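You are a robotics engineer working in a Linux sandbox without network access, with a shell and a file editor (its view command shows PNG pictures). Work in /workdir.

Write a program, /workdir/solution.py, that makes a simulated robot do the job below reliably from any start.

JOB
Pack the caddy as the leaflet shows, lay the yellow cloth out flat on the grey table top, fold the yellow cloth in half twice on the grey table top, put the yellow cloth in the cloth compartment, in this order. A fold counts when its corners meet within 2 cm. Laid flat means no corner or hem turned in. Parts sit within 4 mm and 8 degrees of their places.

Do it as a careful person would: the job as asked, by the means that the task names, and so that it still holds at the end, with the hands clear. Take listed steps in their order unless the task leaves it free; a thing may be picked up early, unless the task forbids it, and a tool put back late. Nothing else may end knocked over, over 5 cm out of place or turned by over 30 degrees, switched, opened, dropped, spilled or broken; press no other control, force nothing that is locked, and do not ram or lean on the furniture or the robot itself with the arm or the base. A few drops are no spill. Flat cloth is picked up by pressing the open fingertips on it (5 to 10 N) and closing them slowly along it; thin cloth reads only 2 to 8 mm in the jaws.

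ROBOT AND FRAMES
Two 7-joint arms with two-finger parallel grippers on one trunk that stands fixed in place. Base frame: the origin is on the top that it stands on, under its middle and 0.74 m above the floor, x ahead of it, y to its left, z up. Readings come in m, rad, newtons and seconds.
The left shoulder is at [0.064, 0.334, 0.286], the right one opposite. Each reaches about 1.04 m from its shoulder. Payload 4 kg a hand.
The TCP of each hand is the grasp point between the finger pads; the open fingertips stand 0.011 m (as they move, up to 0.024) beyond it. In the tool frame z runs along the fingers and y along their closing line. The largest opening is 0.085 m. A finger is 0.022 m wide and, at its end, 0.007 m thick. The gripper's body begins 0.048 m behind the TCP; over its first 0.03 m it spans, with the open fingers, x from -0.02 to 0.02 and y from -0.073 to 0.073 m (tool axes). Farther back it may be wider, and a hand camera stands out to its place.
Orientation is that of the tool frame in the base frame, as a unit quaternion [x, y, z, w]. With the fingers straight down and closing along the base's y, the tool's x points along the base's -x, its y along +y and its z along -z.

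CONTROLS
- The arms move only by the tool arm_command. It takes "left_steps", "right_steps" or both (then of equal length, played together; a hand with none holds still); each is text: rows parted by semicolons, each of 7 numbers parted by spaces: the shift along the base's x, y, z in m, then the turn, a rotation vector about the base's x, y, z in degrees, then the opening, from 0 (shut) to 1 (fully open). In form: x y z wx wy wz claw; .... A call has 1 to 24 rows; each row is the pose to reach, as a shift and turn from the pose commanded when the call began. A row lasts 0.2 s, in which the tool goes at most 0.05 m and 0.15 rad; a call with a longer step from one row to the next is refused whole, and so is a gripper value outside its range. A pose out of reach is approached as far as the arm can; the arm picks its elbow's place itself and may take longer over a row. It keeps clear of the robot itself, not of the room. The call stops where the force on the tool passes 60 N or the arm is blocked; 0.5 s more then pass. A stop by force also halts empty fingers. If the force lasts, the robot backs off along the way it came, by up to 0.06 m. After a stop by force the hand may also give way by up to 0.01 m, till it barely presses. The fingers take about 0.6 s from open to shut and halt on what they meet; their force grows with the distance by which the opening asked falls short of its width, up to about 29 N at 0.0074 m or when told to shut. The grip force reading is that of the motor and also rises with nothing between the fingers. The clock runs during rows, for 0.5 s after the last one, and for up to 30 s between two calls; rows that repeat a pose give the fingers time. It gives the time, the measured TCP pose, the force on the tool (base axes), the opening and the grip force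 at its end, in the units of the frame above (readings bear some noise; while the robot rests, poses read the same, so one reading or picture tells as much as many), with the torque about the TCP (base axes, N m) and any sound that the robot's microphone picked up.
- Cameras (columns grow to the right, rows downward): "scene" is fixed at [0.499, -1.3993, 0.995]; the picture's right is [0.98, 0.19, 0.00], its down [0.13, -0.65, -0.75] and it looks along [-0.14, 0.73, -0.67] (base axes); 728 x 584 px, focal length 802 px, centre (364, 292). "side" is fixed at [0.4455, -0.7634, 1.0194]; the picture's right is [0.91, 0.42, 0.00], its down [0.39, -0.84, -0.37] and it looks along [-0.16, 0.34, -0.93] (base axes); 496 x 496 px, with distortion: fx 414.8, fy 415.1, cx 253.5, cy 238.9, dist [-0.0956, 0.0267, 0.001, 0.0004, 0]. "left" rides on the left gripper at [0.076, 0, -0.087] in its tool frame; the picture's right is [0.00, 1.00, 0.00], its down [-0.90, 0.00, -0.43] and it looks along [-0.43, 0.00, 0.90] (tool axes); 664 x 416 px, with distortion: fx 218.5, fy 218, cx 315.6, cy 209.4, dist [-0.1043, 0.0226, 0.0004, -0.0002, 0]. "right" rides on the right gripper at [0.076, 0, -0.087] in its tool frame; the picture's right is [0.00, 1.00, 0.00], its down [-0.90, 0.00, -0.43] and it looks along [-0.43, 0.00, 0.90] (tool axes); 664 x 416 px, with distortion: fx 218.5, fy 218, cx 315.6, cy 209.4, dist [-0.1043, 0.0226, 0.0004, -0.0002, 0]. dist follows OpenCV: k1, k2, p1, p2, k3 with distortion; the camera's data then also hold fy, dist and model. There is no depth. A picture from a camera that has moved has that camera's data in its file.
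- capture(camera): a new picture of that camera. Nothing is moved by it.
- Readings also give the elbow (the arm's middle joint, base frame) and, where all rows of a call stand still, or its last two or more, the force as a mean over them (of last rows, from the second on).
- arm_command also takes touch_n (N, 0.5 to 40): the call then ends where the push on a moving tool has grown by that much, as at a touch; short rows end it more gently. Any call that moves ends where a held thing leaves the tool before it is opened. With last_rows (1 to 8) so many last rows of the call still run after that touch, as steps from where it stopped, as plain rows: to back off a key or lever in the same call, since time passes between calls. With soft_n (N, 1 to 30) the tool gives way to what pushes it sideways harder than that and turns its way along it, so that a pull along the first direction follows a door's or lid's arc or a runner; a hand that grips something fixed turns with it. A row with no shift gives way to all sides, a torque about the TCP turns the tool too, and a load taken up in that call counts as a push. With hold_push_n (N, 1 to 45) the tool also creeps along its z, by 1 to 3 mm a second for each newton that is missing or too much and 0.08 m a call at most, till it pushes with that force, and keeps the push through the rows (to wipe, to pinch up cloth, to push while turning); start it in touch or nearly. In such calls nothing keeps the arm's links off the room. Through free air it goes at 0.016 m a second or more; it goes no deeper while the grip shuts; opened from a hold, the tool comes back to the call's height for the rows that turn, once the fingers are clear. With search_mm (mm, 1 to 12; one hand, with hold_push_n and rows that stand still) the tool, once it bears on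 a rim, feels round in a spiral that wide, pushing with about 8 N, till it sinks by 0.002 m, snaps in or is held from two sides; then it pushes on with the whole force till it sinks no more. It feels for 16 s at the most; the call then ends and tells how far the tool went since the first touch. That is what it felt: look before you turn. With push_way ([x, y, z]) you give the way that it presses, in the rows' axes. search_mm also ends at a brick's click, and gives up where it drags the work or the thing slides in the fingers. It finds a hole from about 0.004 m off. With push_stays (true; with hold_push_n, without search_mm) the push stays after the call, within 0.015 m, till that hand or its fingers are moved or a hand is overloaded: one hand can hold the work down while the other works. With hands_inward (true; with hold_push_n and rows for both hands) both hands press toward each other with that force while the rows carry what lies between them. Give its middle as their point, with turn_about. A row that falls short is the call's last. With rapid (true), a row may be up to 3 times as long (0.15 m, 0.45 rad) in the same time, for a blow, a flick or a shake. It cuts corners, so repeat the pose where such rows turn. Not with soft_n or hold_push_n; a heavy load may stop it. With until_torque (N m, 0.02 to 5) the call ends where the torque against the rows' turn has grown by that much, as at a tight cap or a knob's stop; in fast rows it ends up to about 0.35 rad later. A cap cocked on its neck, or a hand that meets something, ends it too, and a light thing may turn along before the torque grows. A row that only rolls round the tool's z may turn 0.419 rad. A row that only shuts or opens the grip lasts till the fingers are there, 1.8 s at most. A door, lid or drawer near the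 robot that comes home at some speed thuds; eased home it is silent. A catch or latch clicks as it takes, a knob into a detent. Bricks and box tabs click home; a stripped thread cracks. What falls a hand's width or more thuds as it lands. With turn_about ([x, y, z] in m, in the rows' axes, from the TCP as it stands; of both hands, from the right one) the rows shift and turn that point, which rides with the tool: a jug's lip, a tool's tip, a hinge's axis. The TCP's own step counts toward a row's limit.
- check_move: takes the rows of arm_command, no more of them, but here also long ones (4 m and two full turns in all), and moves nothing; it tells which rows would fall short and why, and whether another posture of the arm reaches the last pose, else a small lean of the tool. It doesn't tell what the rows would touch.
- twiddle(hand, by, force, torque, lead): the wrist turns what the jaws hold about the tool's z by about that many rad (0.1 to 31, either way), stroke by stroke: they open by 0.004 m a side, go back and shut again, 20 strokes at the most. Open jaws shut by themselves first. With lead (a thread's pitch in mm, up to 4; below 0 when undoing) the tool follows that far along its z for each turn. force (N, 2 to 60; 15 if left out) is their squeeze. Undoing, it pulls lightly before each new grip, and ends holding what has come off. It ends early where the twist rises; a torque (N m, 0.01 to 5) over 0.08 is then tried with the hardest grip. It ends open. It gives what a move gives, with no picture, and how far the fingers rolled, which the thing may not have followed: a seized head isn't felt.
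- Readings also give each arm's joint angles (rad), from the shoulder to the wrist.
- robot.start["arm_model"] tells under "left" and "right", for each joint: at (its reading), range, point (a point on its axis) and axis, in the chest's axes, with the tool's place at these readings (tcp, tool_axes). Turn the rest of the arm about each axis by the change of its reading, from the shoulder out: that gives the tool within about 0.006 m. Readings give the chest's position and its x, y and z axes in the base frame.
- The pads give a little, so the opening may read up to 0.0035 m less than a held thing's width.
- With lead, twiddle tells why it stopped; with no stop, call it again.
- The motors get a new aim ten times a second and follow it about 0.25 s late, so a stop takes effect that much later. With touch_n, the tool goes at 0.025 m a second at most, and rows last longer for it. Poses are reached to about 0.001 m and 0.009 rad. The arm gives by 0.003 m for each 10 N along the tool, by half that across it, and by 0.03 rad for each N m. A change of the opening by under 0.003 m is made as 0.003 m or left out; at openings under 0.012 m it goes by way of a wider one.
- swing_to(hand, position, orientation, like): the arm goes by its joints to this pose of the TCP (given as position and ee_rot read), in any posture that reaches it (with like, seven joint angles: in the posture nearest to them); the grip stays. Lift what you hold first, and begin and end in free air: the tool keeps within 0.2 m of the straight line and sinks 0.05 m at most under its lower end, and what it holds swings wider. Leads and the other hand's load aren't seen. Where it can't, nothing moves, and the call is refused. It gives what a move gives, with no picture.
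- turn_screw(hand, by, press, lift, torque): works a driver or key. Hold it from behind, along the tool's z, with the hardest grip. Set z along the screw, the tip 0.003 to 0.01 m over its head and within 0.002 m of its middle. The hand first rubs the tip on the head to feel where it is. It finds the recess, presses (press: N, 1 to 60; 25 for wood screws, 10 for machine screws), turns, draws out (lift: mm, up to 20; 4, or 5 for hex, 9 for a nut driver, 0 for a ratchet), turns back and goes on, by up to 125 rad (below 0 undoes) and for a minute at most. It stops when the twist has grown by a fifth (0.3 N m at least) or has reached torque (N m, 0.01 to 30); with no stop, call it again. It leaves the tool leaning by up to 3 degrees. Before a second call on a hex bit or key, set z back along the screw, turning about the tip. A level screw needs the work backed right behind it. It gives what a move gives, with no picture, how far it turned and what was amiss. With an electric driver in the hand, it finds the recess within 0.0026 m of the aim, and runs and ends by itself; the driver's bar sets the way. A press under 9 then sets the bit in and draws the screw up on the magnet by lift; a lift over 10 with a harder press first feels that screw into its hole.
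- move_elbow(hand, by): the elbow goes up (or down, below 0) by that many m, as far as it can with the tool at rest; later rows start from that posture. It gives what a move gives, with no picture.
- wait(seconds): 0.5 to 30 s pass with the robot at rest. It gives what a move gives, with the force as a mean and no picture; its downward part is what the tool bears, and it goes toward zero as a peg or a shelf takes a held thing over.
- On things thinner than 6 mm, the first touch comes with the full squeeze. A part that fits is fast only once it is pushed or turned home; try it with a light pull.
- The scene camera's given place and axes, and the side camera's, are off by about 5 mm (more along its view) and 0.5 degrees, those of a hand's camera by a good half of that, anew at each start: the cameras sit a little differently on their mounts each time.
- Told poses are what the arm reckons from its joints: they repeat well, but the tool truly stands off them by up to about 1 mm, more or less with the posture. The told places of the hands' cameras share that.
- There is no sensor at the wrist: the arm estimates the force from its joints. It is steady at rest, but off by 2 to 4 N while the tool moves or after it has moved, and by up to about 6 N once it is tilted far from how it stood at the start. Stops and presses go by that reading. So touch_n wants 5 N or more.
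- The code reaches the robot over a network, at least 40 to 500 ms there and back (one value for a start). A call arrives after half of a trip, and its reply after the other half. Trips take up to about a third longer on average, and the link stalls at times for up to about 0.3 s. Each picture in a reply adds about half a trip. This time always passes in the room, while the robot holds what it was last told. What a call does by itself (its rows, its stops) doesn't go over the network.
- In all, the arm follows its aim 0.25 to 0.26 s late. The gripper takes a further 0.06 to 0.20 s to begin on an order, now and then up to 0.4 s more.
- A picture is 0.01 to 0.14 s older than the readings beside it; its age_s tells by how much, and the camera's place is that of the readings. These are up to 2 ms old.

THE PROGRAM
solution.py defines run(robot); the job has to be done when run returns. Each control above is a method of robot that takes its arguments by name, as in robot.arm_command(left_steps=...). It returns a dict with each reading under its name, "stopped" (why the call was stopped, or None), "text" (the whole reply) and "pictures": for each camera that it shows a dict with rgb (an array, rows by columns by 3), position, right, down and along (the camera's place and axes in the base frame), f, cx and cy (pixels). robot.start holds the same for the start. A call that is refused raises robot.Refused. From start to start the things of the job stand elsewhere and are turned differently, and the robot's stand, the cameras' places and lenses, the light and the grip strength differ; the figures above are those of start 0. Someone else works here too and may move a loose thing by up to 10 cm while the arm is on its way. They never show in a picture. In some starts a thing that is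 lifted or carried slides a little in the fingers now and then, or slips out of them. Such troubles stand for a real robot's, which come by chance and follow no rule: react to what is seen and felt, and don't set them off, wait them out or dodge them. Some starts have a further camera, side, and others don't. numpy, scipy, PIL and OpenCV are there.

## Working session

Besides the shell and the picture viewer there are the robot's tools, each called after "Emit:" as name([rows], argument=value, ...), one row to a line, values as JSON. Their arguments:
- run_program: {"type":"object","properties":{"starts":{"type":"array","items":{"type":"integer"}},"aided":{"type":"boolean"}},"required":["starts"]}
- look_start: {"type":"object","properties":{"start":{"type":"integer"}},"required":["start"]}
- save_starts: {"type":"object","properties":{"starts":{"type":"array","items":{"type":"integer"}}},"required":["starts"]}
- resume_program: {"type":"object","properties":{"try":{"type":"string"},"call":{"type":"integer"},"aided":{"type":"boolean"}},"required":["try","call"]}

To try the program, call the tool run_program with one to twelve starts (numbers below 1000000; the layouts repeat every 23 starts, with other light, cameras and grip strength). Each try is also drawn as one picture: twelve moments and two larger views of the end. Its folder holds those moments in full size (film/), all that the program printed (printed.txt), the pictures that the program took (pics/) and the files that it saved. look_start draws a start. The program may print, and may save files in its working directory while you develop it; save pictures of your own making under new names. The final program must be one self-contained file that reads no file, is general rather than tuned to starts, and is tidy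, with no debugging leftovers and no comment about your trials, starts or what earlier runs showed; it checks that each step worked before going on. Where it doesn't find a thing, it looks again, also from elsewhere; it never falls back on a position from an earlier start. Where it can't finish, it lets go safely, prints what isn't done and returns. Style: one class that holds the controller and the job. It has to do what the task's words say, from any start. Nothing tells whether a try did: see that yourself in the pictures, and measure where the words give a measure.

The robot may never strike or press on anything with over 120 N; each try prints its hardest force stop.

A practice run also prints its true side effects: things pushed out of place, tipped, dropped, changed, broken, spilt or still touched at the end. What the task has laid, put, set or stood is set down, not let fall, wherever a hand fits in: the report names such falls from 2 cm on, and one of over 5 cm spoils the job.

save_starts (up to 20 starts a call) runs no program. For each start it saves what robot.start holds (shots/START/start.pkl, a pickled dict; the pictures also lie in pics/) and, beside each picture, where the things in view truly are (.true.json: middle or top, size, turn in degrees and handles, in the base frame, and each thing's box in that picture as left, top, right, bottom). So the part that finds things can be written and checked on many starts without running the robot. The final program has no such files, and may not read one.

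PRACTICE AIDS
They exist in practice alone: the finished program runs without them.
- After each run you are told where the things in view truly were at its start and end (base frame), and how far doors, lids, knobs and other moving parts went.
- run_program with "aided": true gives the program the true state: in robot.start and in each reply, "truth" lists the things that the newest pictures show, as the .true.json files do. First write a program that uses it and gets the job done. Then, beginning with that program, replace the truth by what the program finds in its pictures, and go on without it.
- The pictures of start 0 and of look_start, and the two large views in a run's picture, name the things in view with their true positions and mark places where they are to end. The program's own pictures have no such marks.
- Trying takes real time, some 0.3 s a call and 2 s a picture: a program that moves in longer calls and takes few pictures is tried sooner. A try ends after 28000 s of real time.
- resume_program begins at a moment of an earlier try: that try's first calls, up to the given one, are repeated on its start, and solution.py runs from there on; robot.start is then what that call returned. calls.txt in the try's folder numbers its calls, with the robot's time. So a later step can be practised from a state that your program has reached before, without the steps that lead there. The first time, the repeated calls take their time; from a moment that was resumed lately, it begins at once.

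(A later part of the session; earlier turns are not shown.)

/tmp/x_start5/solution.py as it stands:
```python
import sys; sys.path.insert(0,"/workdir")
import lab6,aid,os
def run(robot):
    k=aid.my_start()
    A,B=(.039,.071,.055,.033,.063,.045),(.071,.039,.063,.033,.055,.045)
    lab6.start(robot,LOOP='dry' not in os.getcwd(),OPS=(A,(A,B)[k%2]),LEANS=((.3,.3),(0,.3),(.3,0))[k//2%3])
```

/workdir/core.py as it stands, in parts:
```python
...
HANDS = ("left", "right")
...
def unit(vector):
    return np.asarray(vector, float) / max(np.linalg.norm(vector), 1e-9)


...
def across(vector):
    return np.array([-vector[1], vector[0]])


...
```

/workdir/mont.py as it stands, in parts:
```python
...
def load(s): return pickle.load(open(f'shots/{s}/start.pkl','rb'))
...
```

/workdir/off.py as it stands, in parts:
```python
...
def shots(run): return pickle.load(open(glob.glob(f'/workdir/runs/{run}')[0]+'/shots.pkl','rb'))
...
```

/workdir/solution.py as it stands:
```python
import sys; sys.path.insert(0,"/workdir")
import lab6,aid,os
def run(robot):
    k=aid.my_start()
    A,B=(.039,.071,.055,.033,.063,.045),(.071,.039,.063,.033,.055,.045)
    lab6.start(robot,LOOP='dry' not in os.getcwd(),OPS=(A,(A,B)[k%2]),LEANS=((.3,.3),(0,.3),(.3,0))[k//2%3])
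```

Emit:
run_program(starts=[62,63,64,65,66,67,68,69,70,71,72,73], aided=true)

```text
start 62: the program ran to its end; ended at 945 s after 392 calls; force stops 0; side effects: none; picture: runs/079_start62/film.png
truly, at the start (base frame, m): optics caddy middle [0.473, -0.422, 0.014], turned -40.0 degrees; air blower middle [0.556, -0.707, 0.049], turned -114.0 degrees; lens cleaner bottle middle [0.324, -0.546, 0.044], turned -150.0 degrees; swab tube middle [0.326, -0.626, 0.04], turned -104.0 degrees; lens brush middle [0.303, -0.306, 0.037], turned -50.0 degrees; magnifying loupe middle [0.297, -0.483, 0.022], turned -22.0 degrees; blue cover glass pot middle [0.187, -0.437, 0.018], turned 162.0 degrees; orange cover glass pot middle [0.424, -0.64, 0.018], turned 62.0 degrees; yellow cloth middle [0.126, -0.145, 0.02], its own corners [[0.044, -0.106, 0.001], [0.129, -0.143, 0.001], [0.257, -0.172, 0.001], [0.095, -0.225, 0.001]], 23% lying open; grey table top top [0.354, -0.212, 0.0], turned -45.0 degrees; cloth compartment top [0.425, -0.382, 0.006], turned -40.0 degrees; leaflet middle [0.638, -0.209, 0.133], turned -44.0 degrees
truly, at the end (base frame, m): optics caddy middle [0.473, -0.422, 0.014], turned -40.0 degrees; air blower middle [0.556, -0.707, 0.049], turned -114.0 degrees; lens cleaner bottle middle [0.324, -0.546, 0.044], turned -150.0 degrees; swab tube middle [0.326, -0.626, 0.04], turned -104.0 degrees; lens brush middle [0.303, -0.306, 0.037], turned -50.0 degrees; magnifying loupe middle [0.297, -0.483, 0.022], turned -22.0 degrees; blue cover glass pot middle [0.187, -0.437, 0.018], turned 162.0 degrees; orange cover glass pot middle [0.424, -0.64, 0.018], turned 62.0 degrees; yellow cloth middle [0.124, 0.001,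 0.005], its own corners [[0.221, -0.108, 0.007], [0.183, -0.087, 0.001], [0.187, 0.135, 0.011], [0.103, 0.137, 0.001]], 47% lying open; grey table top top [0.354, -0.212, 0.0], turned -45.0 degrees; cloth compartment top [0.425, -0.382, 0.006], turned -40.0 degrees; leaflet middle [0.638, -0.209, 0.133], turned -44.0 degrees
 24a 38A 77A 89g17> 82A 87g21P 88g18P 88g17X 87g21X 85A 96g11> 96g12P 99g5
flat[171] S12 sides 283 283 270 271 z 1 2 1 20 >-8
f1[180]409s m25 L0 p 0.0 0.0
  o39 l w20 h120,124 t-119,113 r w20 h123,122 t-120,121
  o71 l w23 h98,108 t-96,98 r w23 h108,93 t-107,89
  hang w23,23 z47,32,35,44 | 20,10,0 12,-25,-1  | S14 147,290,138,283 1.02 ok >72
f2[228]501s m1 L0.3 p 0.2 0.1
  o39 l* w20 h128,124 t-130,-119,103,123 r w20 h145,130 t
  o71 l* w32 h101,96 t-102,-90,71,95 r w29 h115,106 t
  hang w32,29 z31,45,43,56 | 4,19,2 -16,-14,6 11,-15,7 0,11,10 max 39  | S16 140,153,149,143 1.04 BAD 27a 25a 24a 25a 22a 21a 26a 30ANot done: lay out, fold and stow the cloth (time cap).
 end 945s

start 63: the program ran to its end; ended at 950 s after 412 calls; force stops 0; side effects: none; picture: runs/079_start63/film.png
truly, at the start (base frame, m): optics caddy middle [0.545, -0.496, 0.014], turned 137.0 degrees; air blower middle [0.521, -0.694, 0.049], turned 102.0 degrees; lens cleaner bottle middle [0.247, -0.345, 0.044], turned -49.0 degrees; swab tube middle [0.13, -0.422, 0.04], turned 17.0 degrees; lens brush middle [0.308, -0.537, 0.037], turned 128.0 degrees; magnifying loupe middle [0.375, -0.282, 0.022], turned 116.0 degrees; blue cover glass pot middle [0.258, -0.431, 0.018], turned -108.0 degrees; orange cover glass pot middle [0.432, -0.642, 0.018], turned -20.0 degrees; yellow cloth middle [0.131, -0.12, 0.021], its own corners [[0.035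, -0.149, 0.001], [0.096, -0.113, 0.001], [0.261, -0.09, 0.001], [0.154, -0.15, 0.018]], 19% lying open; grey table top top [0.318, -0.177, 0.0], turned -45.0 degrees; cloth compartment top [0.59, -0.538, 0.006], turned 137.0 degrees; leaflet middle [0.585, -0.176, 0.133], turned -55.0 degrees
truly, at the end (base frame, m): optics caddy middle [0.545, -0.496, 0.014], turned 137.0 degrees; air blower middle [0.521, -0.694, 0.049], turned 102.0 degrees; lens cleaner bottle middle [0.247, -0.345, 0.044], turned -49.0 degrees; swab tube middle [0.13, -0.422, 0.04], turned 17.0 degrees; lens brush middle [0.308, -0.537, 0.037], turned 128.0 degrees; magnifying loupe middle [0.375, -0.282, 0.022], turned 116.0 degrees; blue cover glass pot middle [0.258, -0.431, 0.018], turned -108.0 degrees; orange cover glass pot middle [0.432, -0.642, 0.018], turned -20.0 degrees; yellow cloth middle [0.206, 0.071, 0.007], its own corners [[0.181, 0.188, 0.001], [0.368, 0.065, 0.008], [0.234, -0.11, 0.001], [0.061, 0.092, 0.002]], 54% lying open; grey table top top [0.318, -0.177, 0.0], turned -45.0 degrees; cloth compartment top [0.59, -0.538, 0.006], turned 137.0 degrees; leaflet middle [0.585, -0.176, 0.133], turned -55.0 degrees
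 19a 33A 66A 73A 97g14> 97g14X 97g11s 97g8
flat[123] S7 sides 281 283 276 278 z 2 1 1 5 >0
f1[132]310s m29 L0 p 0.0 0.1
  o39 l w20 h118,123 t-119,122 r w20 h122,125 t-118,122
  o71 l w20 h103,92 t-103,91 r w20 h105,103 t-102,103
  hang w20,20 z47,34,33,32 | 19,12,-3 6,-7,0  | S9 137,287,141,286 1.03 ok >15
f2[179]406s m1 L0.3 p 0.2 0.1
  o71 l w24 h116,103 t r* w28 h109,98 t-105,-102,84,96
  hang w24,28 z28,31,33,42 | -4,-17,1 -5,2,1 -2,13,1 12,1,1 max 30  | S11 104,114,133,140 1.12 BAD 21a 48A 84A 96g10 HURRY
flat[259] S15 sides 281 270 274 282 z 3 1 1 2
f1[259]596s m18 L0 p 0.0 0.1
  o39 l w20 h119,120 t-119,120 r w20 h122,120 t-120,115
  o71 r w20 h93,95 t-83,88
  hang w20,20 z21,17,53,54 | 4,2,-3 -1,0,-1  | S16 135,284,142,288 1.00 BAD >26
f2[295]668s m7 L0.3 p 0.2 0.2
  o71 l* w24 h113,109 t-116,-101,77,108 r w24 h118,115 t
  hang w24,24 z42,16,20,44 | 16,9,1 -11,-10,1 -14,-11,3 9,12,6 max 37  | S18 162,143,145,144 1.02 BAD 28a 31A 37A 31a 36ANot done: lay out, fold and stow the cloth (time cap).
 end 950s

start 64: the program ran to its end; ended at 916 s after 382 calls; force stops 1, the hardest at 60 N; side effects: none; picture: runs/079_start64/film.png
truly, at the start (base frame, m): optics caddy middle [0.475, -0.41, 0.014], turned -45.0 degrees; air blower middle [0.241, -0.459, 0.049], turned 56.0 degrees; lens cleaner bottle middle [0.324, -0.511, 0.044], turned -21.0 degrees; swab tube middle [0.64, -0.636, 0.04], turned 81.0 degrees; lens brush middle [0.479, -0.721, 0.037], turned 159.0 degrees; magnifying loupe middle [0.313, -0.595, 0.022], turned -94.0 degrees; blue cover glass pot middle [0.413, -0.57, 0.018], turned 85.0 degrees; orange cover glass pot middle [0.544, -0.747, 0.018], turned 138.0 degrees; yellow cloth middle [0.185, -0.227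, 0.017], its own corners [[0.1, -0.208, 0.001], [0.162, -0.25, 0.001], [0.322, -0.246, 0.001], [0.185, -0.284, 0.001]], 21% lying open; grey table top top [0.354, -0.212, 0.0], turned -45.0 degrees; cloth compartment top [0.431, -0.366, 0.006], turned -45.0 degrees; leaflet middle [0.593, -0.142, 0.133], turned -49.0 degrees
truly, at the end (base frame, m): optics caddy middle [0.475, -0.41, 0.014], turned -45.0 degrees; air blower middle [0.241, -0.459, 0.049], turned 56.0 degrees; lens cleaner bottle middle [0.324, -0.511, 0.044], turned -21.0 degrees; swab tube middle [0.64, -0.636, 0.04], turned 81.0 degrees; lens brush middle [0.479, -0.721, 0.037], turned 159.0 degrees; magnifying loupe middle [0.313, -0.595, 0.022], turned -94.0 degrees; blue cover glass pot middle [0.413, -0.57, 0.018], turned 85.0 degrees; orange cover glass pot middle [0.544, -0.747, 0.018], turned 138.0 degrees; yellow cloth middle [0.224, -0.002, 0.003], its own corners [[0.049, -0.106, 0.007], [0.132, 0.161, 0.005], [0.373, 0.106, 0.007], [0.301, -0.124, 0.001]], 89% lying open; grey table top top [0.354, -0.212, 0.0], turned -45.0 degrees; cloth compartment top [0.431, -0.366, 0.006], turned -45.0 degrees; leaflet middle [0.593, -0.142, 0.133], turned -49.0 degrees
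 21a 31A 65A 90g43> 89g51s 89g49 [S5Z 63A] 99g10> 94g14P 97g8s 99g4
flat[166] S10 sides 283 280 285 282 z 1 1 1 1 >-6
f1[175]415s m12 L0.3 p 0.1 0.0
  o39 l w20 h128,120 t-122,120 r w20 h121,124 t-122,120
  o71 l w20 h114,104 t-108,107 r w20 h106,96 t-104,92
  hang w20,20 z29,31,45,32 | 3,-16,4 14,10,5  | S12 162,162,148,180 0.81 BAD 27a 30A 31a 50A 73A! 37a 56A 47ANot done: lay out, fold and stow the cloth (time cap).
 end 916s

start 65: the program ran to its end; ended at 962 s after 357 calls; force stops 0; side effects: none; picture: runs/079_start65/film.png
truly, at the start (base frame, m): optics caddy middle [0.508, -0.435, 0.014], turned 135.0 degrees; air blower middle [0.619, -0.712, 0.049], turned -50.0 degrees; lens cleaner bottle middle [0.326, -0.475, 0.044], turned 166.0 degrees; swab tube middle [0.395, -0.641, 0.04], turned -159.0 degrees; lens brush middle [0.51, -0.76, 0.037], turned -161.0 degrees; magnifying loupe middle [0.241, -0.362, 0.022], turned -89.0 degrees; blue cover glass pot middle [0.358, -0.543, 0.018], turned 175.0 degrees; orange cover glass pot middle [0.224, -0.466, 0.018], turned 56.0 degrees; yellow cloth middle [0.108, -0.178, 0.018], its own corners [[0.027, -0.143, 0.001], [0.1, -0.183, 0.001], [0.237, -0.195, 0.001], [0.096, -0.242, 0.001]], 22% lying open; grey table top top [0.354, -0.212, 0.0], turned -45.0 degrees; cloth compartment top [0.552, -0.478, 0.006], turned 135.0 degrees; leaflet middle [0.623, -0.173, 0.133], turned -40.0 degrees
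truly, at the end (base frame, m): optics caddy middle [0.508, -0.435, 0.014], turned 135.0 degrees; air blower middle [0.619, -0.712, 0.049], turned -50.0 degrees; lens cleaner bottle middle [0.326, -0.475, 0.044], turned 166.0 degrees; swab tube middle [0.395, -0.641, 0.04], turned -159.0 degrees; lens brush middle [0.51, -0.76, 0.037], turned -161.0 degrees; magnifying loupe middle [0.241, -0.362, 0.022], turned -89.0 degrees; blue cover glass pot middle [0.358, -0.543, 0.018], turned 175.0 degrees; orange cover glass pot middle [0.224, -0.466, 0.018], turned 56.0 degrees; yellow cloth middle [0.263, -0.079, 0.004], its own corners [[0.106, -0.168, 0.011], [0.362, -0.161, 0.001], [0.361, 0.105, 0.01], [0.315, -0.13, 0.001]], 49% lying open; grey table top top [0.354, -0.212, 0.0], turned -45.0 degrees; cloth compartment top [0.552, -0.478, 0.006], turned 135.0 degrees; leaflet middle [0.623, -0.173, 0.133], turned -40.0 degrees
 22a 56A 61A 82A 94g28s 96g17> 95g18X 97g10s 97g10 [S8]A 98g8s 98g7
flat[165] S10 sides 276 282 280 277 z 1 1 2 1 >7
f1[174]450s m17 L0.3 p 0.0 0.0
  o39 l w15 h127,125 t-119,119 r w20 h120,125 t-121,121
  o71 l w27 h111,93 t-103,87 r w20 h103,93 t-105,91
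  hang w27,20 z36,31,44,47 | 44,9,0 17,1,0  | S12 99,255,116,224 0.94 BAD 27a 33A 39A 26a 29a 33A 47ANot done: lay out, fold and stow the cloth (time cap).
 end 961s

start 66: the program ran to its end; ended at 961 s after 359 calls; force stops 0; side effects: none; picture: runs/079_start66/film.png
truly, at the start (base frame, m): optics caddy middle [0.524, -0.461, 0.014], turned -42.0 degrees; air blower middle [0.427, -0.61, 0.049], turned -36.0 degrees; lens cleaner bottle middle [0.203, -0.363, 0.044], turned 55.0 degrees; swab tube middle [0.489, -0.645, 0.04], turned -47.0 degrees; lens brush middle [0.382, -0.686, 0.037], turned -134.0 degrees; magnifying loupe middle [0.275, -0.532, 0.022], turned -59.0 degrees; blue cover glass pot middle [0.342, -0.326, 0.018], turned -162.0 degrees; orange cover glass pot middle [0.517, -0.712, 0.018], turned -148.0 degrees; yellow cloth middle [0.136, -0.133, 0.015], its own corners [[0.052, -0.116, 0.001], [0.128, -0.157, 0.001], [0.271, -0.132, 0.001], [0.133, -0.204, 0.001]], 24% lying open; grey table top top [0.354, -0.212, 0.0], turned -45.0 degrees; cloth compartment top [0.478, -0.419, 0.006], turned -42.0 degrees; leaflet middle [0.659, -0.206, 0.133], turned -45.0 degrees
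truly, at the end (base frame, m): optics caddy middle [0.524, -0.461, 0.014], turned -42.0 degrees; air blower middle [0.427, -0.61, 0.049], turned -36.0 degrees; lens cleaner bottle middle [0.203, -0.363, 0.044], turned 55.0 degrees; swab tube middle [0.489, -0.645, 0.04], turned -47.0 degrees; lens brush middle [0.382, -0.686, 0.037], turned -134.0 degrees; magnifying loupe middle [0.275, -0.532, 0.022], turned -59.0 degrees; blue cover glass pot middle [0.342, -0.326, 0.018], turned -162.0 degrees; orange cover glass pot middle [0.517, -0.712, 0.018], turned -148.0 degrees; yellow cloth middle [0.315, -0.062, 0.004], its own corners [[0.338, 0.1, 0.001], [0.345, -0.057, 0.001], [0.335, -0.25, 0.001], [0.143, -0.077, 0.001]], 76% lying open; grey table top top [0.354, -0.212, 0.0], turned -45.0 degrees; cloth compartment top [0.478, -0.419, 0.006], turned -42.0 degrees; leaflet middle [0.659, -0.206, 0.133], turned -45.0 degrees
 24a 56A 74A 96g7> 95g9X 97g8s 97g6
flat[95] S6 sides 278 274 284 282 z 1 1 1 1 >4
f1[107]296s m27 L0.3 p 0.0 0.1
  o39 l w21 h119,122 t-121,120 r w21 h123,121 t-122,120
  o71 l w21 h90,91 t-91,88 r w21 h106,105 t-107,104
  hang w21,21 z45,30,31,46 | 1,1,0 4,3,-2  | S8 289,142,286,142 0.99 ok >-60
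f2[145]394s m7 L0.3 p 0.0 0.3
  o39 l w23 h121,114 t r* w23 h127,118 t-125,-122,114,114
  o71 r* w36 h109,103 t-98,-85,89,97
  hang w23,36 z51,33,46,34 | -4,-8,1 6,1,1 -10,-5,1 7,12,2 max 22  | S10 148,142,143,155 0.99 BAD
stow[175] | S11 150,128,134,149 1.05 BAD max 17 K 73,61,26 59,60,7 61,55,8 56,63,7 max 17 redo
 25a 43A 52A 58A 96g10 HURRY
flat[266] S16 sides 278 283 280 280 z 2 5 1 1
f1[266]705s m20 L0.3 p 0.1 0.1
  o39 l w21 h125,126 t-118,121 r w21 h126,118 t-124,115
  o71 l w21 h96,96 t-90,93 r w23 h95,90 t-93,86
  hang w21,23 z42,44,47,54 | -2,2,-6 24,3,0  | S17 139,277,138,282 1.03 ok
f2[294]773s m7 L0.3 p 0.2 0.2
  o39 l* w36 h123,126 t-121,-118,121,124 r w21 h120,130 t
  o71 l* w36 h98,105 t-99,-97,101,105 r w27 h86,99 t
  hang w36,27 z36,52,36,30 | 6,10,1 -6,0,2 -4,-4,11 4,-6,16 max 17  | S18 143,141,150,149 0.98 BAD
stow[323] | S19 146,138,148,150 0.97 ok max 10 K 73,52,7 66,48,36 68,53,34 75,46,26 max 10 DONE
 25ANot done: lay out, fold and stow the cloth (time cap).
 end 961s

start 67: the program ran to its end; ended at 934 s after 352 calls; force stops 0; side effects: none; picture: runs/079_start67/film.png
truly, at the start (base frame, m): optics caddy middle [0.461, -0.388, 0.014], turned -41.0 degrees; air blower middle [0.326, -0.512, 0.049], turned 56.0 degrees; lens cleaner bottle middle [0.365, -0.588, 0.044], turned -81.0 degrees; swab tube middle [0.429, -0.685, 0.04], turned -166.0 degrees; lens brush middle [0.544, -0.581, 0.037], turned 54.0 degrees; magnifying loupe middle [0.123, -0.389, 0.022], turned -26.0 degrees; blue cover glass pot middle [0.262, -0.472, 0.018], turned -24.0 degrees; orange cover glass pot middle [0.208, -0.372, 0.018], turned -21.0 degrees; yellow cloth middle [0.12, -0.198, 0.017], its own corners [[0.031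, -0.179, 0.001], [0.105, -0.221, 0.001], [0.258, -0.199, 0.001], [0.097, -0.261, 0.003]], 22% lying open; grey table top top [0.354, -0.212, 0.0], turned -45.0 degrees; cloth compartment top [0.414, -0.348, 0.006], turned -41.0 degrees; leaflet middle [0.667, -0.247, 0.133], turned -43.0 degrees
truly, at the end (base frame, m): optics caddy middle [0.46, -0.388, 0.014], turned -41.0 degrees; air blower middle [0.326, -0.512, 0.049], turned 56.0 degrees; lens cleaner bottle middle [0.365, -0.588, 0.044], turned -81.0 degrees; swab tube middle [0.429, -0.685, 0.04], turned -166.0 degrees; lens brush middle [0.544, -0.581, 0.037], turned 54.0 degrees; magnifying loupe middle [0.123, -0.389, 0.022], turned -26.0 degrees; blue cover glass pot middle [0.262, -0.472, 0.018], turned -24.0 degrees; orange cover glass pot middle [0.208, -0.372, 0.018], turned -21.0 degrees; yellow cloth middle [0.195, -0.2, 0.009], its own corners [[0.035, -0.177, 0.009], [0.275, -0.134, 0.001], [0.316, -0.16, 0.001], [0.081, -0.206, 0.0]], 29% lying open; grey table top top [0.354, -0.212, 0.0], turned -45.0 degrees; cloth compartment top [0.414, -0.348, 0.006], turned -41.0 degrees; leaflet middle [0.667, -0.247, 0.133], turned -43.0 degrees
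 22A 22a 41A 44A 71A 65A 85A 92g22> 93g19P 95g12P 96g9s 96g8X 98g5
flat[196] S12 sides 286 280 267 281 z 2 2 11 16 >26
f1[205]537s m19 L0.3 p 0.0 0.1
  o39 l w22 h120,124 t-119,116 r w22 h125,125 t-115,117
  o71 l w22 h99,111 t-100,104 r w22 h96,98 t-86,90
  hang w22,22 z36,50,48,33 | -2,3,-8 -2,-9,-6  | S14 139,264,142,293 1.03 BAD >33
f2[243]633s m6 L0.3 p 0.4 0.0
  o71 l* w29 h101,114 t-102,-101,105,114 r w25 h99,117 t
  o39 r w25 h108,114 t
  hang w29,25 z35,32,19,36 | 4,3,1 3,0,2 -8,-4,4 1,1,10 max 14  | S16 142,133,144,154 1.01 BAD
stow[271] | S17 136,137,132,142 1.06 ok max 15 K 74,56,17 74,41,7 77,54,12 69,55,9 max 15 DONE
 24a 24a 25a 33ANot done: lay out, fold and stow the cloth (time cap).
 end 934s

start 68: the program ran to its end; ended at 986 s after 459 calls; force stops 0; side effects: none; picture: runs/079_start68/film.png
truly, at the start (base frame, m): optics caddy middle [0.485, -0.423, 0.014], turned -50.0 degrees; air blower middle [0.462, -0.747, 0.049], turned -54.0 degrees; lens cleaner bottle middle [0.213, -0.484, 0.044], turned -137.0 degrees; swab tube middle [0.421, -0.59, 0.04], turned 118.0 degrees; lens brush middle [0.419, -0.663, 0.037], turned 25.0 degrees; magnifying loupe middle [0.377, -0.549, 0.022], turned 76.0 degrees; blue cover glass pot middle [0.279, -0.55, 0.018], turned 154.0 degrees; orange cover glass pot middle [0.588, -0.658, 0.018], turned 29.0 degrees; yellow cloth middle [0.165, -0.224, 0.019], its own corners [[0.093, -0.184, 0.001], [0.147, -0.245, 0.001], [0.288, -0.268, 0.001], [0.171, -0.265, 0.01]], 19% lying open; grey table top top [0.354, -0.212, 0.0], turned -45.0 degrees; cloth compartment top [0.445, -0.375, 0.006], turned -50.0 degrees; leaflet middle [0.565, -0.102, 0.133], turned -45.0 degrees
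truly, at the end (base frame, m): optics caddy middle [0.485, -0.423, 0.014], turned -50.0 degrees; air blower middle [0.462, -0.747, 0.049], turned -54.0 degrees; lens cleaner bottle middle [0.213, -0.484, 0.044], turned -137.0 degrees; swab tube middle [0.421, -0.59, 0.04], turned 118.0 degrees; lens brush middle [0.419, -0.663, 0.037], turned 25.0 degrees; magnifying loupe middle [0.377, -0.549, 0.022], turned 76.0 degrees; blue cover glass pot middle [0.279, -0.55, 0.018], turned 154.0 degrees; orange cover glass pot middle [0.588, -0.658, 0.018], turned 29.0 degrees; yellow cloth middle [0.438, -0.371, 0.015], its own corners [[0.54, -0.383, 0.018], [0.533, -0.379, 0.029], [0.503, -0.369, 0.007], [0.513, -0.382, 0.007]], 24% lying open; grey table top top [0.354, -0.212, 0.0], turned -45.0 degrees; cloth compartment top [0.445, -0.375, 0.006], turned -50.0 degrees; leaflet middle [0.561, -0.106, 0.133], turned -44.0 degrees
 19a 30A 46A 93g28> 92g30s 93g26s 94g26 [S6Z 51s 51A] 93g12> 94g13X 97g10s 97g8
flat[183] S12 sides 277 283 270 280 z 1 1 4 10
f1[183]417s m19 L0 p 0.0 0.2
  o39 l w19 h120,129 t-109,119 r w19 h120,116 t-119,118
  o71 l w37 h77,76 t-67,61
  hang w37,19 z20,24,74,65 | 17,-19,0 37,18,-6  | S13 135,302,95,277 1.10 BAD 44A 94g13 HURRY
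flat[236] S15 sides 280 280 274 261 z 1 3 1 3 >-17
f1[245]548s m19 L0 p 0.1 0.0
  o39 l w19 h124,124 t-119,120 r w19 h125,126 t-112,122
  o71 l w121 h102,99 t-98,95 r w19 h109,108 t-99,104
  o55 l w28 h104,88 t-100,81
  hang w28,19 z35,38,30,56 | 0,-13,-3 28,5,3  | S17 133,280,131,283 1.06 BAD 49A 46A 93g13 HURRY
flat[334] S20 sides 282 260 275 275 z 1 1 10 2
f1[334]722s m13 L0 p 0.3 0.0
  o39 l w19 h128,125 t-118,119 r w19 h124,120 t-119,113
  o71 l w19 h99,108 t-91,102 r w28 h95,107 t-93,102
  hang w19,28 z38,41,48,35 | 1,7,-1 -11,-8,-9  | S21 137,282,140,285 1.03 ok >2
f2[372]811s m5 L0.3 p 0.3 0.0
  o39 l* w19 h133,135 t-128,-119,122,129 r w19 h126,132 t
  o71 l* w96 h113,90 t-109,-107,75,81 r w28 h105,96 t
  o55 l* w99 h102,107 t-95,-94,94,100
  o33 l* w109 h112,123 t-108,-108,108,116
  o63 l* w99 h103,111 t-92,-92,93,104
  o45 l* w37 h113,108 t-105,-103,91,103
  hang w37,28 z31,33,39,50 | -12,7,1 -13,5,1 21,-7,1 5,-5,2 max 37  | S23 141,146,147,141 1.03 ok
stow[443]Not done: lay out, fold and stow the cloth (time cap).
 end 986s

start 69: the program ran to its end; ended at 927 s after 366 calls; force stops 0; side effects: none; picture: runs/079_start69/film.png
truly, at the start (base frame, m): optics caddy middle [0.496, -0.417, 0.014], turned -46.0 degrees; air blower middle [0.439, -0.588, 0.049], turned -85.0 degrees; lens cleaner bottle middle [0.28, -0.409, 0.044], turned 97.0 degrees; swab tube middle [0.488, -0.771, 0.04], turned 165.0 degrees; lens brush middle [0.209, -0.511, 0.037], turned -151.0 degrees; magnifying loupe middle [0.202, -0.382, 0.022], turned -99.0 degrees; blue cover glass pot middle [0.564, -0.718, 0.018], turned -150.0 degrees; orange cover glass pot middle [0.505, -0.662, 0.018], turned 15.0 degrees; yellow cloth middle [0.158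, -0.142, 0.018], its own corners [[0.085, -0.124, 0.001], [0.147, -0.155, 0.001], [0.286, -0.155, 0.001], [0.166, -0.186, 0.015]], 20% lying open; grey table top top [0.354, -0.212, 0.0], turned -45.0 degrees; cloth compartment top [0.453, -0.373, 0.006], turned -46.0 degrees; leaflet middle [0.647, -0.229, 0.133], turned -47.0 degrees
truly, at the end (base frame, m): optics caddy middle [0.496, -0.417, 0.014], turned -46.0 degrees; air blower middle [0.439, -0.588, 0.049], turned -85.0 degrees; lens cleaner bottle middle [0.28, -0.409, 0.044], turned 97.0 degrees; swab tube middle [0.488, -0.771, 0.04], turned 165.0 degrees; lens brush middle [0.209, -0.511, 0.037], turned -151.0 degrees; magnifying loupe middle [0.202, -0.382, 0.022], turned -99.0 degrees; blue cover glass pot middle [0.564, -0.718, 0.018], turned -150.0 degrees; orange cover glass pot middle [0.505, -0.662, 0.018], turned 15.0 degrees; yellow cloth middle [0.233, -0.126, 0.012], its own corners [[0.27, -0.023, 0.001], [0.29, -0.064, 0.012], [0.24, -0.073, 0.011], [0.218, -0.067, 0.014]], 20% lying open; grey table top top [0.354, -0.212, 0.0], turned -45.0 degrees; cloth compartment top [0.453, -0.373, 0.006], turned -46.0 degrees; leaflet middle [0.647, -0.229, 0.133], turned -47.0 degrees
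 20a 55A 73A 97g22> 95g27s 97g15s 97g14 [S6Z 59s 60A] 97g11> 97g12P 98g8s 98g6
flat[182] S12 sides 284 277 278 277 z 1 1 4 9 >9
f1[191]448s m14 L0 p 0.0 0.0
  o39 l w20 h133,122 t-122,121 r w20 h122,123 t-118,118
  o71 l w20 h101,106 t-91,104 r w20 h107,106 t-104,102
  hang w20,20 z45,33,35,33 | 0,-8,1 12,12,-8  | S14 145,294,135,287 1.03 BAD >67 >6 >3
f2[249]599s m6 L0.3 p 0.1 0.2
  o71 l* w26 h115,105 t-112,-84,85,94 r w36 h96,102 t
  hang w26,36 z63,35,26,56 | 23,16,1 -7,-9,1 -19,-13,3 3,6,10 max 48  | S18 131,152,145,138 1.05 BAD 26a 21a 20a 20a 20a 19aNot done: lay out, fold and stow the cloth (time cap).
 end 927s

start 70: the program ran to its end; ended at 914 s after 350 calls; force stops 0; side effects: none; picture: runs/079_start70/film.png
truly, at the start (base frame, m): optics caddy middle [0.478, -0.413, 0.014], turned -44.0 degrees; air blower middle [0.458, -0.642, 0.049], turned -95.0 degrees; lens cleaner bottle middle [0.391, -0.681, 0.044], turned -72.0 degrees; swab tube middle [0.394, -0.546, 0.04], turned 126.0 degrees; lens brush middle [0.202, -0.426, 0.037], turned -111.0 degrees; magnifying loupe middle [0.222, -0.365, 0.022], turned 23.0 degrees; blue cover glass pot middle [0.315, -0.522, 0.018], turned 127.0 degrees; orange cover glass pot middle [0.558, -0.744, 0.018], turned -14.0 degrees; yellow cloth middle [0.204, -0.168, 0.019], its own corners [[0.109, -0.147, 0.001], [0.204, -0.171, 0.001], [0.333, -0.166, 0.001], [0.2, -0.229, 0.001]], 21% lying open; grey table top top [0.354, -0.212, 0.0], turned -45.0 degrees; cloth compartment top [0.433, -0.37, 0.006], turned -44.0 degrees; leaflet middle [0.634, -0.201, 0.133], turned -47.0 degrees
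truly, at the end (base frame, m): optics caddy middle [0.478, -0.413, 0.014], turned -44.0 degrees; air blower middle [0.458, -0.642, 0.049], turned -95.0 degrees; lens cleaner bottle middle [0.391, -0.681, 0.044], turned -72.0 degrees; swab tube middle [0.394, -0.546, 0.04], turned 126.0 degrees; lens brush middle [0.202, -0.426, 0.037], turned -111.0 degrees; magnifying loupe middle [0.222, -0.365, 0.022], turned 23.0 degrees; blue cover glass pot middle [0.315, -0.522, 0.018], turned 127.0 degrees; orange cover glass pot middle [0.558, -0.744, 0.018], turned -14.0 degrees; yellow cloth middle [0.287, -0.033, 0.003], its own corners [[0.182, 0.127, 0.009], [0.13, -0.139, 0.009], [0.384, -0.194, 0.009], [0.437, 0.065, 0.006]], 94% lying open; grey table top top [0.354, -0.212, 0.0], turned -45.0 degrees; cloth compartment top [0.433, -0.37, 0.006], turned -44.0 degrees; leaflet middle [0.634, -0.201, 0.133], turned -47.0 degrees
 21A 44A 95g11X 97g5
flat[65] S3 sides 275 280 285 283 z 1 1 1 1
f1[65]166s m22 L0.3 p 0.1 0.1
  o39 l w21 h123,127 t-121,119 r w21 h121,120 t-123,119
  o71 l w21 h108,96 t-107,89 r w21 h92,90 t-90,89
  hang w21,21 z46,32,45,47 | 19,8,3 4,-11,0  | S4 143,284,143,291 1.00 ok >0
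f2[105]276s m10 L0 p 0.3 0.0
  o39 l w21 h139,132 t r* w21 h124,135 t-122,-121,119,131
  o71 l w32 h95,125 t r* w32 h108,108 t-110,-107,89,103
  o55 l w32 h96,124 t
  o33 l w23 h113,123 t
  hang w23,32 z33,45,29,31 | -4,-8,1 13,12,2 -4,-4,2 -5,1,3 max 26  | S6 146,150,142,148 1.05 BAD 28a 22a 22a 27A 74A 94g12 HURRY
flat[242] S12 sides 267 280 272 257 z 4 2 1 12
f1[242]644s m20 L0.3 p 0.0 0.2
  o39 l w21 h125,126 t-121,120 r w21 h122,120 t-105,119
  o71 l w21 h107,108 t-103,103 r w21 h98,102 t-78,100
  hang w21,21 z35,32,30,68 | -27,8,-12 3,-1,0  | S13 127,287,144,279 1.03 BAD 48A 49A 46a 41ANot done: lay out, fold and stow the cloth (time cap).
 end 914s

start 71: the program ran to its end; ended at 906 s after 365 calls; force stops 0; side effects: none; picture: runs/079_start71/film.png
truly, at the start (base frame, m): optics caddy middle [0.52, -0.48, 0.014], turned -46.0 degrees; air blower middle [0.425, -0.676, 0.049], turned 179.0 degrees; lens cleaner bottle middle [0.289, -0.316, 0.044], turned 128.0 degrees; swab tube middle [0.555, -0.712, 0.04], turned -31.0 degrees; lens brush middle [0.444, -0.753, 0.037], turned -32.0 degrees; magnifying loupe middle [0.169, -0.417, 0.022], turned -127.0 degrees; blue cover glass pot middle [0.262, -0.418, 0.018], turned -128.0 degrees; orange cover glass pot middle [0.317, -0.618, 0.018], turned 142.0 degrees; yellow cloth middle [0.078, -0.177, 0.015], its own corners [[0.008, -0.116, 0.001], [0.103, -0.154, 0.011], [0.208, -0.211, 0.001], [0.091, -0.271, 0.001]], 23% lying open; grey table top top [0.354, -0.212, 0.0], turned -45.0 degrees; cloth compartment top [0.477, -0.435, 0.006], turned -46.0 degrees; leaflet middle [0.598, -0.152, 0.133], turned -47.0 degrees
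truly, at the end (base frame, m): optics caddy middle [0.52, -0.48, 0.014], turned -46.0 degrees; air blower middle [0.425, -0.676, 0.049], turned 179.0 degrees; lens cleaner bottle middle [0.289, -0.316, 0.044], turned 128.0 degrees; swab tube middle [0.555, -0.712, 0.04], turned -31.0 degrees; lens brush middle [0.444, -0.753, 0.037], turned -32.0 degrees; magnifying loupe middle [0.169, -0.417, 0.022], turned -127.0 degrees; blue cover glass pot middle [0.262, -0.418, 0.018], turned -128.0 degrees; orange cover glass pot middle [0.317, -0.618, 0.018], turned 142.0 degrees; yellow cloth middle [0.222, 0.027, 0.009], its own corners [[0.199, -0.167, 0.001], [0.211, 0.034, 0.008], [0.218, 0.222, 0.001], [0.228, 0.028, 0.008]], 31% lying open; grey table top top [0.354, -0.212, 0.0], turned -45.0 degrees; cloth compartment top [0.477, -0.435, 0.006], turned -46.0 degrees; leaflet middle [0.598, -0.152, 0.133], turned -47.0 degrees
 22a 56A 72A 68A! 36a 41A 46A 45a 28a 35A 73A 73A 73A 73A 78A 77A 77A 79A 77A 67a 36aNot done: lay out, fold and stow the cloth (time cap).
 end 906s

start 72: the program ran to its end; ended at 908 s after 321 calls; force stops 0; side effects: none; picture: runs/079_start72/film.png
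truly, at the start (base frame, m): optics caddy middle [0.528, -0.461, 0.014], turned -39.0 degrees; air blower middle [0.582, -0.714, 0.049], turned -143.0 degrees; lens cleaner bottle middle [0.425, -0.621, 0.044], turned 12.0 degrees; swab tube middle [0.269, -0.511, 0.04], turned 87.0 degrees; lens brush middle [0.515, -0.684, 0.037], turned 127.0 degrees; magnifying loupe middle [0.445, -0.691, 0.022], turned 52.0 degrees; blue cover glass pot middle [0.202, -0.368, 0.018], turned 156.0 degrees; orange cover glass pot middle [0.312, -0.554, 0.018], turned 126.0 degrees; yellow cloth middle [0.17, -0.186, 0.019], its own corners [[0.081, -0.141, 0.001], [0.176, -0.189, 0.001], [0.301, -0.207, 0.001], [0.15, -0.268, 0.001]], 23% lying open; grey table top top [0.354, -0.212, 0.0], turned -45.0 degrees; cloth compartment top [0.48, -0.422, 0.006], turned -39.0 degrees; leaflet middle [0.624, -0.158, 0.133], turned -44.0 degrees
truly, at the end (base frame, m): optics caddy middle [0.528, -0.461, 0.014], turned -39.0 degrees; air blower middle [0.582, -0.714, 0.049], turned -143.0 degrees; lens cleaner bottle middle [0.425, -0.621, 0.044], turned 12.0 degrees; swab tube middle [0.269, -0.511, 0.04], turned 87.0 degrees; lens brush middle [0.515, -0.684, 0.037], turned 127.0 degrees; magnifying loupe middle [0.445, -0.691, 0.022], turned 52.0 degrees; blue cover glass pot middle [0.202, -0.368, 0.018], turned 156.0 degrees; orange cover glass pot middle [0.312, -0.554, 0.018], turned 126.0 degrees; yellow cloth middle [0.235, -0.011, 0.011], its own corners [[0.219, -0.215, 0.018], [0.19, 0.047, 0.001], [0.187, 0.169, 0.012], [0.225, -0.019, 0.006]], 34% lying open; grey table top top [0.354, -0.212, 0.0], turned -45.0 degrees; cloth compartment top [0.48, -0.422, 0.006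], turned -39.0 degrees; leaflet middle [0.624, -0.158, 0.133], turned -44.0 degrees
 23A 38A 45a 30A 71A 71A 73A 73A 74A 75a 38A 44a 30a 30a 35A 32aNot done: lay out, fold and stow the cloth (time cap).
 end 908s

start 73: the program ran to its end; ended at 922 s after 418 calls; force stops 0; side effects: none; picture: runs/079_start73/film.png
truly, at the start (base frame, m): optics caddy middle [0.51, -0.428, 0.014], turned -43.0 degrees; air blower middle [0.586, -0.728, 0.049], turned 102.0 degrees; lens cleaner bottle middle [0.38, -0.513, 0.044], turned 51.0 degrees; swab tube middle [0.49, -0.661, 0.04], turned 163.0 degrees; lens brush middle [0.348, -0.3, 0.037], turned -99.0 degrees; magnifying loupe middle [0.302, -0.489, 0.022], turned -118.0 degrees; blue cover glass pot middle [0.194, -0.457, 0.018], turned -148.0 degrees; orange cover glass pot middle [0.408, -0.575, 0.018], turned -14.0 degrees; yellow cloth middle [0.179, -0.233, 0.017], its own corners [[0.105, -0.177, 0.001], [0.201, -0.192, 0.015], [0.313, -0.252, 0.001], [0.159, -0.301, 0.001]], 24% lying open; grey table top top [0.354, -0.212, 0.0], turned -45.0 degrees; cloth compartment top [0.465, -0.386, 0.006], turned -43.0 degrees; leaflet middle [0.59, -0.125, 0.133], turned -45.0 degrees
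truly, at the end (base frame, m): optics caddy middle [0.51, -0.428, 0.014], turned -43.0 degrees; air blower middle [0.586, -0.728, 0.049], turned 102.0 degrees; lens cleaner bottle middle [0.38, -0.513, 0.044], turned 51.0 degrees; swab tube middle [0.49, -0.661, 0.04], turned 163.0 degrees; lens brush middle [0.348, -0.3, 0.037], turned -99.0 degrees; magnifying loupe middle [0.302, -0.489, 0.022], turned -118.0 degrees; blue cover glass pot middle [0.194, -0.457, 0.018], turned -148.0 degrees; orange cover glass pot middle [0.408, -0.575, 0.018], turned -14.0 degrees; yellow cloth middle [0.211, 0.037, 0.011], its own corners [[0.199, -0.02, 0.001], [0.215, -0.098, 0.006], [0.244, 0.055, 0.005], [0.22, 0.171, 0.001]], 35% lying open; grey table top top [0.354, -0.212, 0.0], turned -45.0 degrees; cloth compartment top [0.465, -0.386, 0.006], turned -43.0 degrees; leaflet middle [0.59, -0.125, 0.133], turned -45.0 degrees
 24a 48A 79A 89g32> 90g31P 96g13P 97g9s 97g9P 99g5
flat[136] S8 sides 280 283 280 282 z 1 1 2 1 >17
f1[145]344s m9 L0.3 p 0.1 0.0
  o39 l w20 h121,122 t-123,120 r w20 h124,121 t-119,120
  o71 l w120 h98,97 t-100,96 r w25 h93,93 t-89,92
  o55 l w20 h103,90 t-105,84
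  hang w20,25 z36,48,47,58 | -2,-5,0 31,2,0  | S10 94,294,123,271 0.90 BAD >64 >4 >3 32a 32a 37a 35A 56A 85A 91g30> 90g33s 95g24 HURRY
flat[346] S22 sides 251 235 270 257 z 7 1 1 9 >18
f1[355]811s m14 L0.3 p 0.1 0.0
  o39 l w20 h124,124 t-121,110 r w20 h117,124 t-92,120
  o71 l w25 h108,109 t-107,95 r w20 h97,108 t-75,105
  hang w25,20 z40,61,30,44 | -16,51,3 17,-16,-7  | S24 136,289,92,256 1.02 BAD 38aNot done: lay out, fold and stow the cloth (time cap).
 end 922s
```

```bash
cd /workdir; cat > t39.py <<'EOF'
import sys,pickle,re
from core import *
from scipy.spatial.transform import Rotation as R
def mm(x): return ','.join(str(int(round(v*1000))) for v in x)
def C(s):
    t={a['name']:a for a in s['truth'] or []}.get('yellow cloth'); return t and np.array(t['own_corners'])
def tip(s,h): return np.array(s['read'][h+'_position'])+R.from_quat(s['read'][h+'_ee_rot']).apply([0,0,.024])
for st in sys.argv[2:]:
    S=pickle.load(open(f'runs/{sys.argv[1]}_start{st}/shots.pkl','rb')); bottom=None; i=0
    while i<len(S):
        if S[i]['tag']!='low': i+=1; continue
        j=i
        while j<len(S) and S[j]['tag']=='low': j+=1
        if j+1>=len(S) or S[j]['tag']!='hang': i=j; continue
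        a,b=tip(S[i],'left'),tip(S[i],'right'); f=across(unit((a-b)[:2])); mid=(a+b)[:2]/2
        e=(tip(S[j+1],'left')+tip(S[j+1],'right'))[:2]/2; f*=np.sign((e-mid)@f); C0=C(S[i-1]); d0=(C0[:,:2]-mid)@f
        if np.linalg.norm(a-b)>.2: bottom=d0>0
        else:
            o=np.lexsort((d0>0,~bottom)); h=min(HANDS,key=lambda h:np.linalg.norm(C0[:,:2].mean(0)-tip(S[i],h)[:2])); side=unit(tip(S[i],h)[:2]-mid); t=tip(S[i],h)[:2]
            print(st,f'shot{i} inner(b,a) outer(b,a): start',mm(((C0[:,:2]-t)@f)[o]),'out',mm(((C0[:,:2]-t)@side)[o]))
            for k in range(i,j):
                if S[k]['cam']==h: t=tip(S[k],h)[:2]; print('    low',f"w{S[k]['read'][h+'_width']*1e4:.0f}",mm(((C(S[k])[:,:2]-t)@f)[o]),'out',mm(((C(S[k])[:,:2]-t)@side)[o]))
            t=tip(S[j],h); print('    hang',mm((t[2]-C(S[j])[:,2])[o]),'out',mm(((C(S[j])[:,:2]-t[:2])@side)[o]),'f',mm(((C(S[j])[:,:2]-t[:2])@f)[o]))
            E=C(S[j+1]); E[:,:2]-=E[:,:2].mean(0); print('    end back',mm((-E[:,:2]@f)[o]),'out',mm((E[:,:2]@side)[o]),'z',mm(E[o,2]))
        i=j
EOF
python3 t39.py 079 62 63 66 67 68 69 70
```

```text
62 shot28 inner(b,a) outer(b,a): start -149,121,-140,146 out 7,10,27,23
    low w20 -130,103,-119,123 out 7,2,26,18
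    low w32 -102,71,-90,94 out 7,5,26,24
    hang 115,90,101,103 out -7,-4,14,26 f -28,-16,-15,-3
    end back 16,-11,0,-4 out -14,-16,11,19 z 6,7,10,2
63 shot23 inner(b,a) outer(b,a): start -137,146,-143,136 out 24,6,30,25
    low w28 -101,96,-104,85 out 22,11,28,25
    hang 117,120,115,106 out 15,-2,23,15 f -13,-6,-13,5
    end back 5,5,2,-12 out 2,-17,13,1 z 1,1,1,1
63 shot39 inner(b,a) outer(b,a): start -140,143,-138,144 out 25,25,28,25
    low w24 -115,108,-101,78 out 20,23,33,32
    hang 131,127,105,103 out 9,7,35,20 f -9,16,-9,16
    end back 14,11,-9,-16 out -12,-11,13,10 z 3,1,6,1
66 shot23 inner(b,a) outer(b,a): start -141,142,-139,141 out 13,19,17,21
    low w23 -125,114,-122,114 out 18,19,22,15
    low w36 -99,89,-85,97 out 34,30,42,26
    hang 111,99,94,112 out 29,25,43,17 f 3,13,-2,13
    end back 10,-6,-7,3 out -4,0,11,-7 z 1,1,2,1
66 shot43 inner(b,a) outer(b,a): start -138,145,-137,143 out 25,0,23,24
    low w36 -121,124,-118,121 out 14,7,9,22
    low w36 -97,105,-99,101 out 1,9,-6,17
    hang 111,117,95,111 out -2,2,-3,9 f -13,8,-29,10
    end back 4,6,-4,-6 out -4,1,-6,10 z 11,2,16,1
67 shot28 inner(b,a) outer(b,a): start -131,141,-140,138 out 20,11,17,9
    low w29 -101,114,-102,105 out 5,5,4,6
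    hang 110,127,111,114 out 2,9,4,12 f 4,6,-12,12
    end back -3,8,-1,-4 out -1,-4,1,3 z 2,4,10,1
68 shot48 inner(b,a) outer(b,a): start -144,135,-137,144 out 15,18,15,6
    low w19 -128,129,-119,122 out 10,9,11,9
    low w96 -109,75,-107,81 out 4,23,4,17
    low w99 -96,94,-95,100 out 13,14,13,11
    low w109 -108,108,-108,116 out 4,2,3,-3
    low w99 -92,93,-92,104 out 21,9,20,4
    low w37 -104,91,-105,103 out 15,9,13,3
    hang 114,95,112,106 out 11,2,12,-4 f -9,21,-10,25
    end back 12,-5,13,-21 out 8,-5,6,-8 z 1,2,1,1
69 shot31 inner(b,a) outer(b,a): start -145,136,-135,143 out 15,15,28,12
    low w26 -112,96,-82,87 out 7,22,28,32
    hang 121,112,91,84 out 7,13,18,37 f -13,16,-19,19
    end back 20,8,-3,-24 out -9,-8,5,12 z 3,1,10,1
70 shot18 inner(b,a) outer(b,a): start -136,148,-147,139 out 20,7,24,27
    low w21 -122,131,-122,119 out 22,9,30,23
    low w32 -107,103,-110,89 out 8,22,12,34
    hang 117,119,115,103 out 16,21,22,33 f -7,10,-10,4
    end back 4,4,5,-13 out -4,-8,1,11 z 2,1,3,2
```

```bash
cd /workdir/runs; for d in $(ls -d 06[3-9]_* 07[0-4]_* 07[67]_*); do echo $d $(stat -c %y $d/solution.py | cut -c12-19) $(stat -c %y $d/film.png | cut -c12-19) $(tail -1 $d/calls.txt | cut -c1-30) $(head -1 $d/calls.txt | cut -c1-80); done; cat 077*/solution.py; cat 077*/printed.txt; sed -n 1,40p ../lab3.py
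```

```text
063_start38 22:41:50 00:00:00 260 656.7 s capture 1 0.9 s arm_command
063_start39 22:41:49 00:00:00 389 893.4 s swing_to 1 1.2 s arm_command
063_start40 22:41:47 00:00:00 81 222.8 s arm_command 1 1.2 s arm_command
063_start41 22:42:29 00:00:00 398 901.1 s arm_command 1 1.2 s arm_command
063_start42 22:42:29 00:00:00 384 905.7 s arm_command 1 1.4 s arm_command
063_start43 22:41:50 00:00:00 416 893.8 s arm_command 1 1.2 s arm_command
063_start44 22:41:49 00:00:00 403 908.7 s arm_command 1 1.2 s arm_command
063_start45 22:42:28 00:00:00 419 900.5 s swing_to 1 1.2 s arm_command
063_start46 22:42:27 00:00:00 382 889.6 s arm_command 1 1.2 s arm_command
063_start47 22:42:28 00:00:00 412 905.2 s arm_command 1 1.2 s arm_command
063_start48 22:42:25 00:00:00 383 891.9 s arm_command 1 1.0 s arm_command
063_start49 22:41:50 00:00:00 409 968.2 s move_elbow 1 1.1 s arm_command
064_start47 23:32:12 00:00:00 126 271.6 s capture 1 1.2 s arm_command
065_start47 23:44:08 00:00:00 117 260.6 s capture 1 1.2 s arm_command
066_start47 23:49:58 00:00:00 152 334.4 s capture 1 1.2 s arm_command
067_start47 23:57:50 00:00:00 162 343.3 s capture 1 1.2 s arm_command
068_start47 00:04:41 00:00:00 115 259.5 s capture 1 1.2 s arm_command
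069_start47 00:06:57 00:00:00 113 254.9 s capture 1 1.2 s arm_command
070_start47 00:09:04 00:00:00 115 263.3 s capture 1 1.2 s arm_command
071_start47 00:11:38 00:00:00 104 249.8 s arm_command 1 1.2 s arm_command
072_start47 00:14:36 00:00:00 114 256.5 s capture 1 1.2 s arm_command
073_start47 00:17:06 00:00:00 111 253.5 s capture 1 1.2 s arm_command
074_start47 00:19:14 00:00:00 113 257.7 s capture 1 1.2 s arm_command
076_start47 01:29:46 00:00:00 158 345.8 s capture 1 1.2 s arm_command
077_start47 01:39:51 00:00:00 197 407.9 s capture 1 1.2 s arm_command
import sys; sys.path.insert(0,'/workdir')
from lab5 import *
def run(robot): go(robot,'063_start47',[Q(bias=-.0025,k=1),probe([(0,.08,8,.018,0),(-.08,.05,15,.018,0),(.08,.05,5,.018,0),(0,.05,8,.018,0),(-.08,.065,8,.008,0),(.08,.065,8,.03,0)])])

f1 m21 p 0.1 0.0 w 20,20 hang 1,-141,14 5,139,14 5,145,15 3,-138,16 | held -4,4,8 -7,-7,1 | free -5,3,8 -7,-8,1 | S1 143,282,144,294 1.00 ok
 x0 o80 F8 i18 p0.0 w100,100 -84,-78 -101,-76 back -16,-38
 x-80 o50 F15 i18 p0.0 w108,108 -24,-18 -38,-6 back -4,14
 x80 o50 F5 i18 p0.0 w100,100 -19,-16 -45,-11 back -8,8
 x0 o50 F8 i18 p0.0 w23,23 -42,-36 -65,-57 back -1,2
 x-80 o65 F8 i8 p0.0 w36,36 -40,-40 -46,-48 back -17,-23
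 x80 o65 F8 i30 p0.0 w64,64 18,-13 19,-26 back 1,-7 end 408s
"""fold experiments from a resumed flat state"""
from full import *
import os,types
def g(C): return np.linalg.norm(C[:,None,:2]-C[:,:2],axis=2).max()*1000
class M(D):
    TWICE=False; CAP=1e9; PICS=False; K=0
    def setup(s,base,st):
        T=layout(st); true_room(s,T)
        if not os.path.exists(f'/workdir/runs/{base}/shots.pkl'): s.cloth=BENCH[None]; return
        S=pickle.load(open(f'/workdir/runs/{base}/shots.pkl','rb'))
        s.mount['right']=[x['mount'] for x in S if x['cam']=='right'][-1]
        s.parts={n:(np.r_[T[n]['centre'][:2],0],UP) for n in PARTS}; s.cloth=BENCH[None]
    def peek(s,tag='p'):
        if s.PICS:
            for h in HANDS: s.cap(h,tag)
        s.scene(tag); return s.C()
    def rel(s,tag):
        """own corners along/outward from the first positions of the far corners"""
        C=s.peek(tag); f=s.plan['forward']; far=[i for i in range(4) if i not in s.near]; R=[]
        for i in s.near:
            j=min(far,key=lambda j:abs((s.C0[i]-s.C0[j])[:2]@across(f))); out=across(f)*np.sign((s.C0[j]-s.C0.mean(0))[:2]@across(f))
            e=(C[i]-C[j])[:2]; R.append((e@f,e@out,C[i,2]))
        d=(C-s.C0)[far,:2]@f
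        print(f' {tag}:',mm(R) if len(s.loose)==1 else s.offsets(),'far',mm([d]),end=';')
    def plan_along(s,frame,v):
        forward,line=unit(frame[2:].sum(0)-frame[:2].sum(0)),unit(frame[1]-frame[0]); lines=[]
        for corner,target,inward in((frame[0],frame[3],line),(frame[1],frame[2],-line)):
            start=corner+v.flap*forward+(v.inset+v.opening)*inward; end=target-v.short*forward+(v.inset+v.opening-v.wide)*inward
            arc=[[*(start+(end-start)*a),h*(CLOTH_SIDE/2-v.low)] for a,h in v.arc]
            lines.append(np.array([[*(start-inward*v.opening/2),0],*arc,[*end,v.z+.004*len(s.loose)]]))
        n=len(lines[0]); leans=np.outer(np.r_[0,np.array([max(a-.2,0)/.76 for a,h in v.arc]).clip(0,1)*v.tilt,v.tilt],forward)
        yaws=dict.fromkeys(HANDS,np.full(n,angle_of(forward))); op=dict.fromkeys(HANDS,[v.opening,*[0]*(n-1)])
        worth,margin,paths=max((s.plan_hands(dict(zip(h,lines)),yaws,op,steady=True,leans=leans) for h in(HANDS,HANDS[::-1])),key=lambda p:p[0])
        return dict(worth=worth,margin=margin,paths=paths,frame=frame,forward=forward,v=v)
    def raise_hem(s,plan):
        if 'v' not in plan: return D.raise_hem(s,plan)
        s.plan=plan; C=s.C(); s.near=[i for i in range(4) if (C[i,:2]-plan['frame'].mean(0))@plan['forward']<0]; s.C0=C; P=plan['paths']
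        print(f"f{len(s.loose)+1} m{plan['margin']*1000:.0f} p",*[f"{p[0][4:6]@plan['forward']:.1f}" for p in P.values()],end='')
        l=unit(P['right'][0][:2]-P['left'][0][:2]); l=across(plan['forward'])*np.sign(l@across(plan['forward'])); s.inward={'left':l,'right':-l}
        ok=s.pinch({h:p[0] for h,p in P.items()},{h:s.inward[h]*plan['v'].opening/2 for h in HANDS})
```

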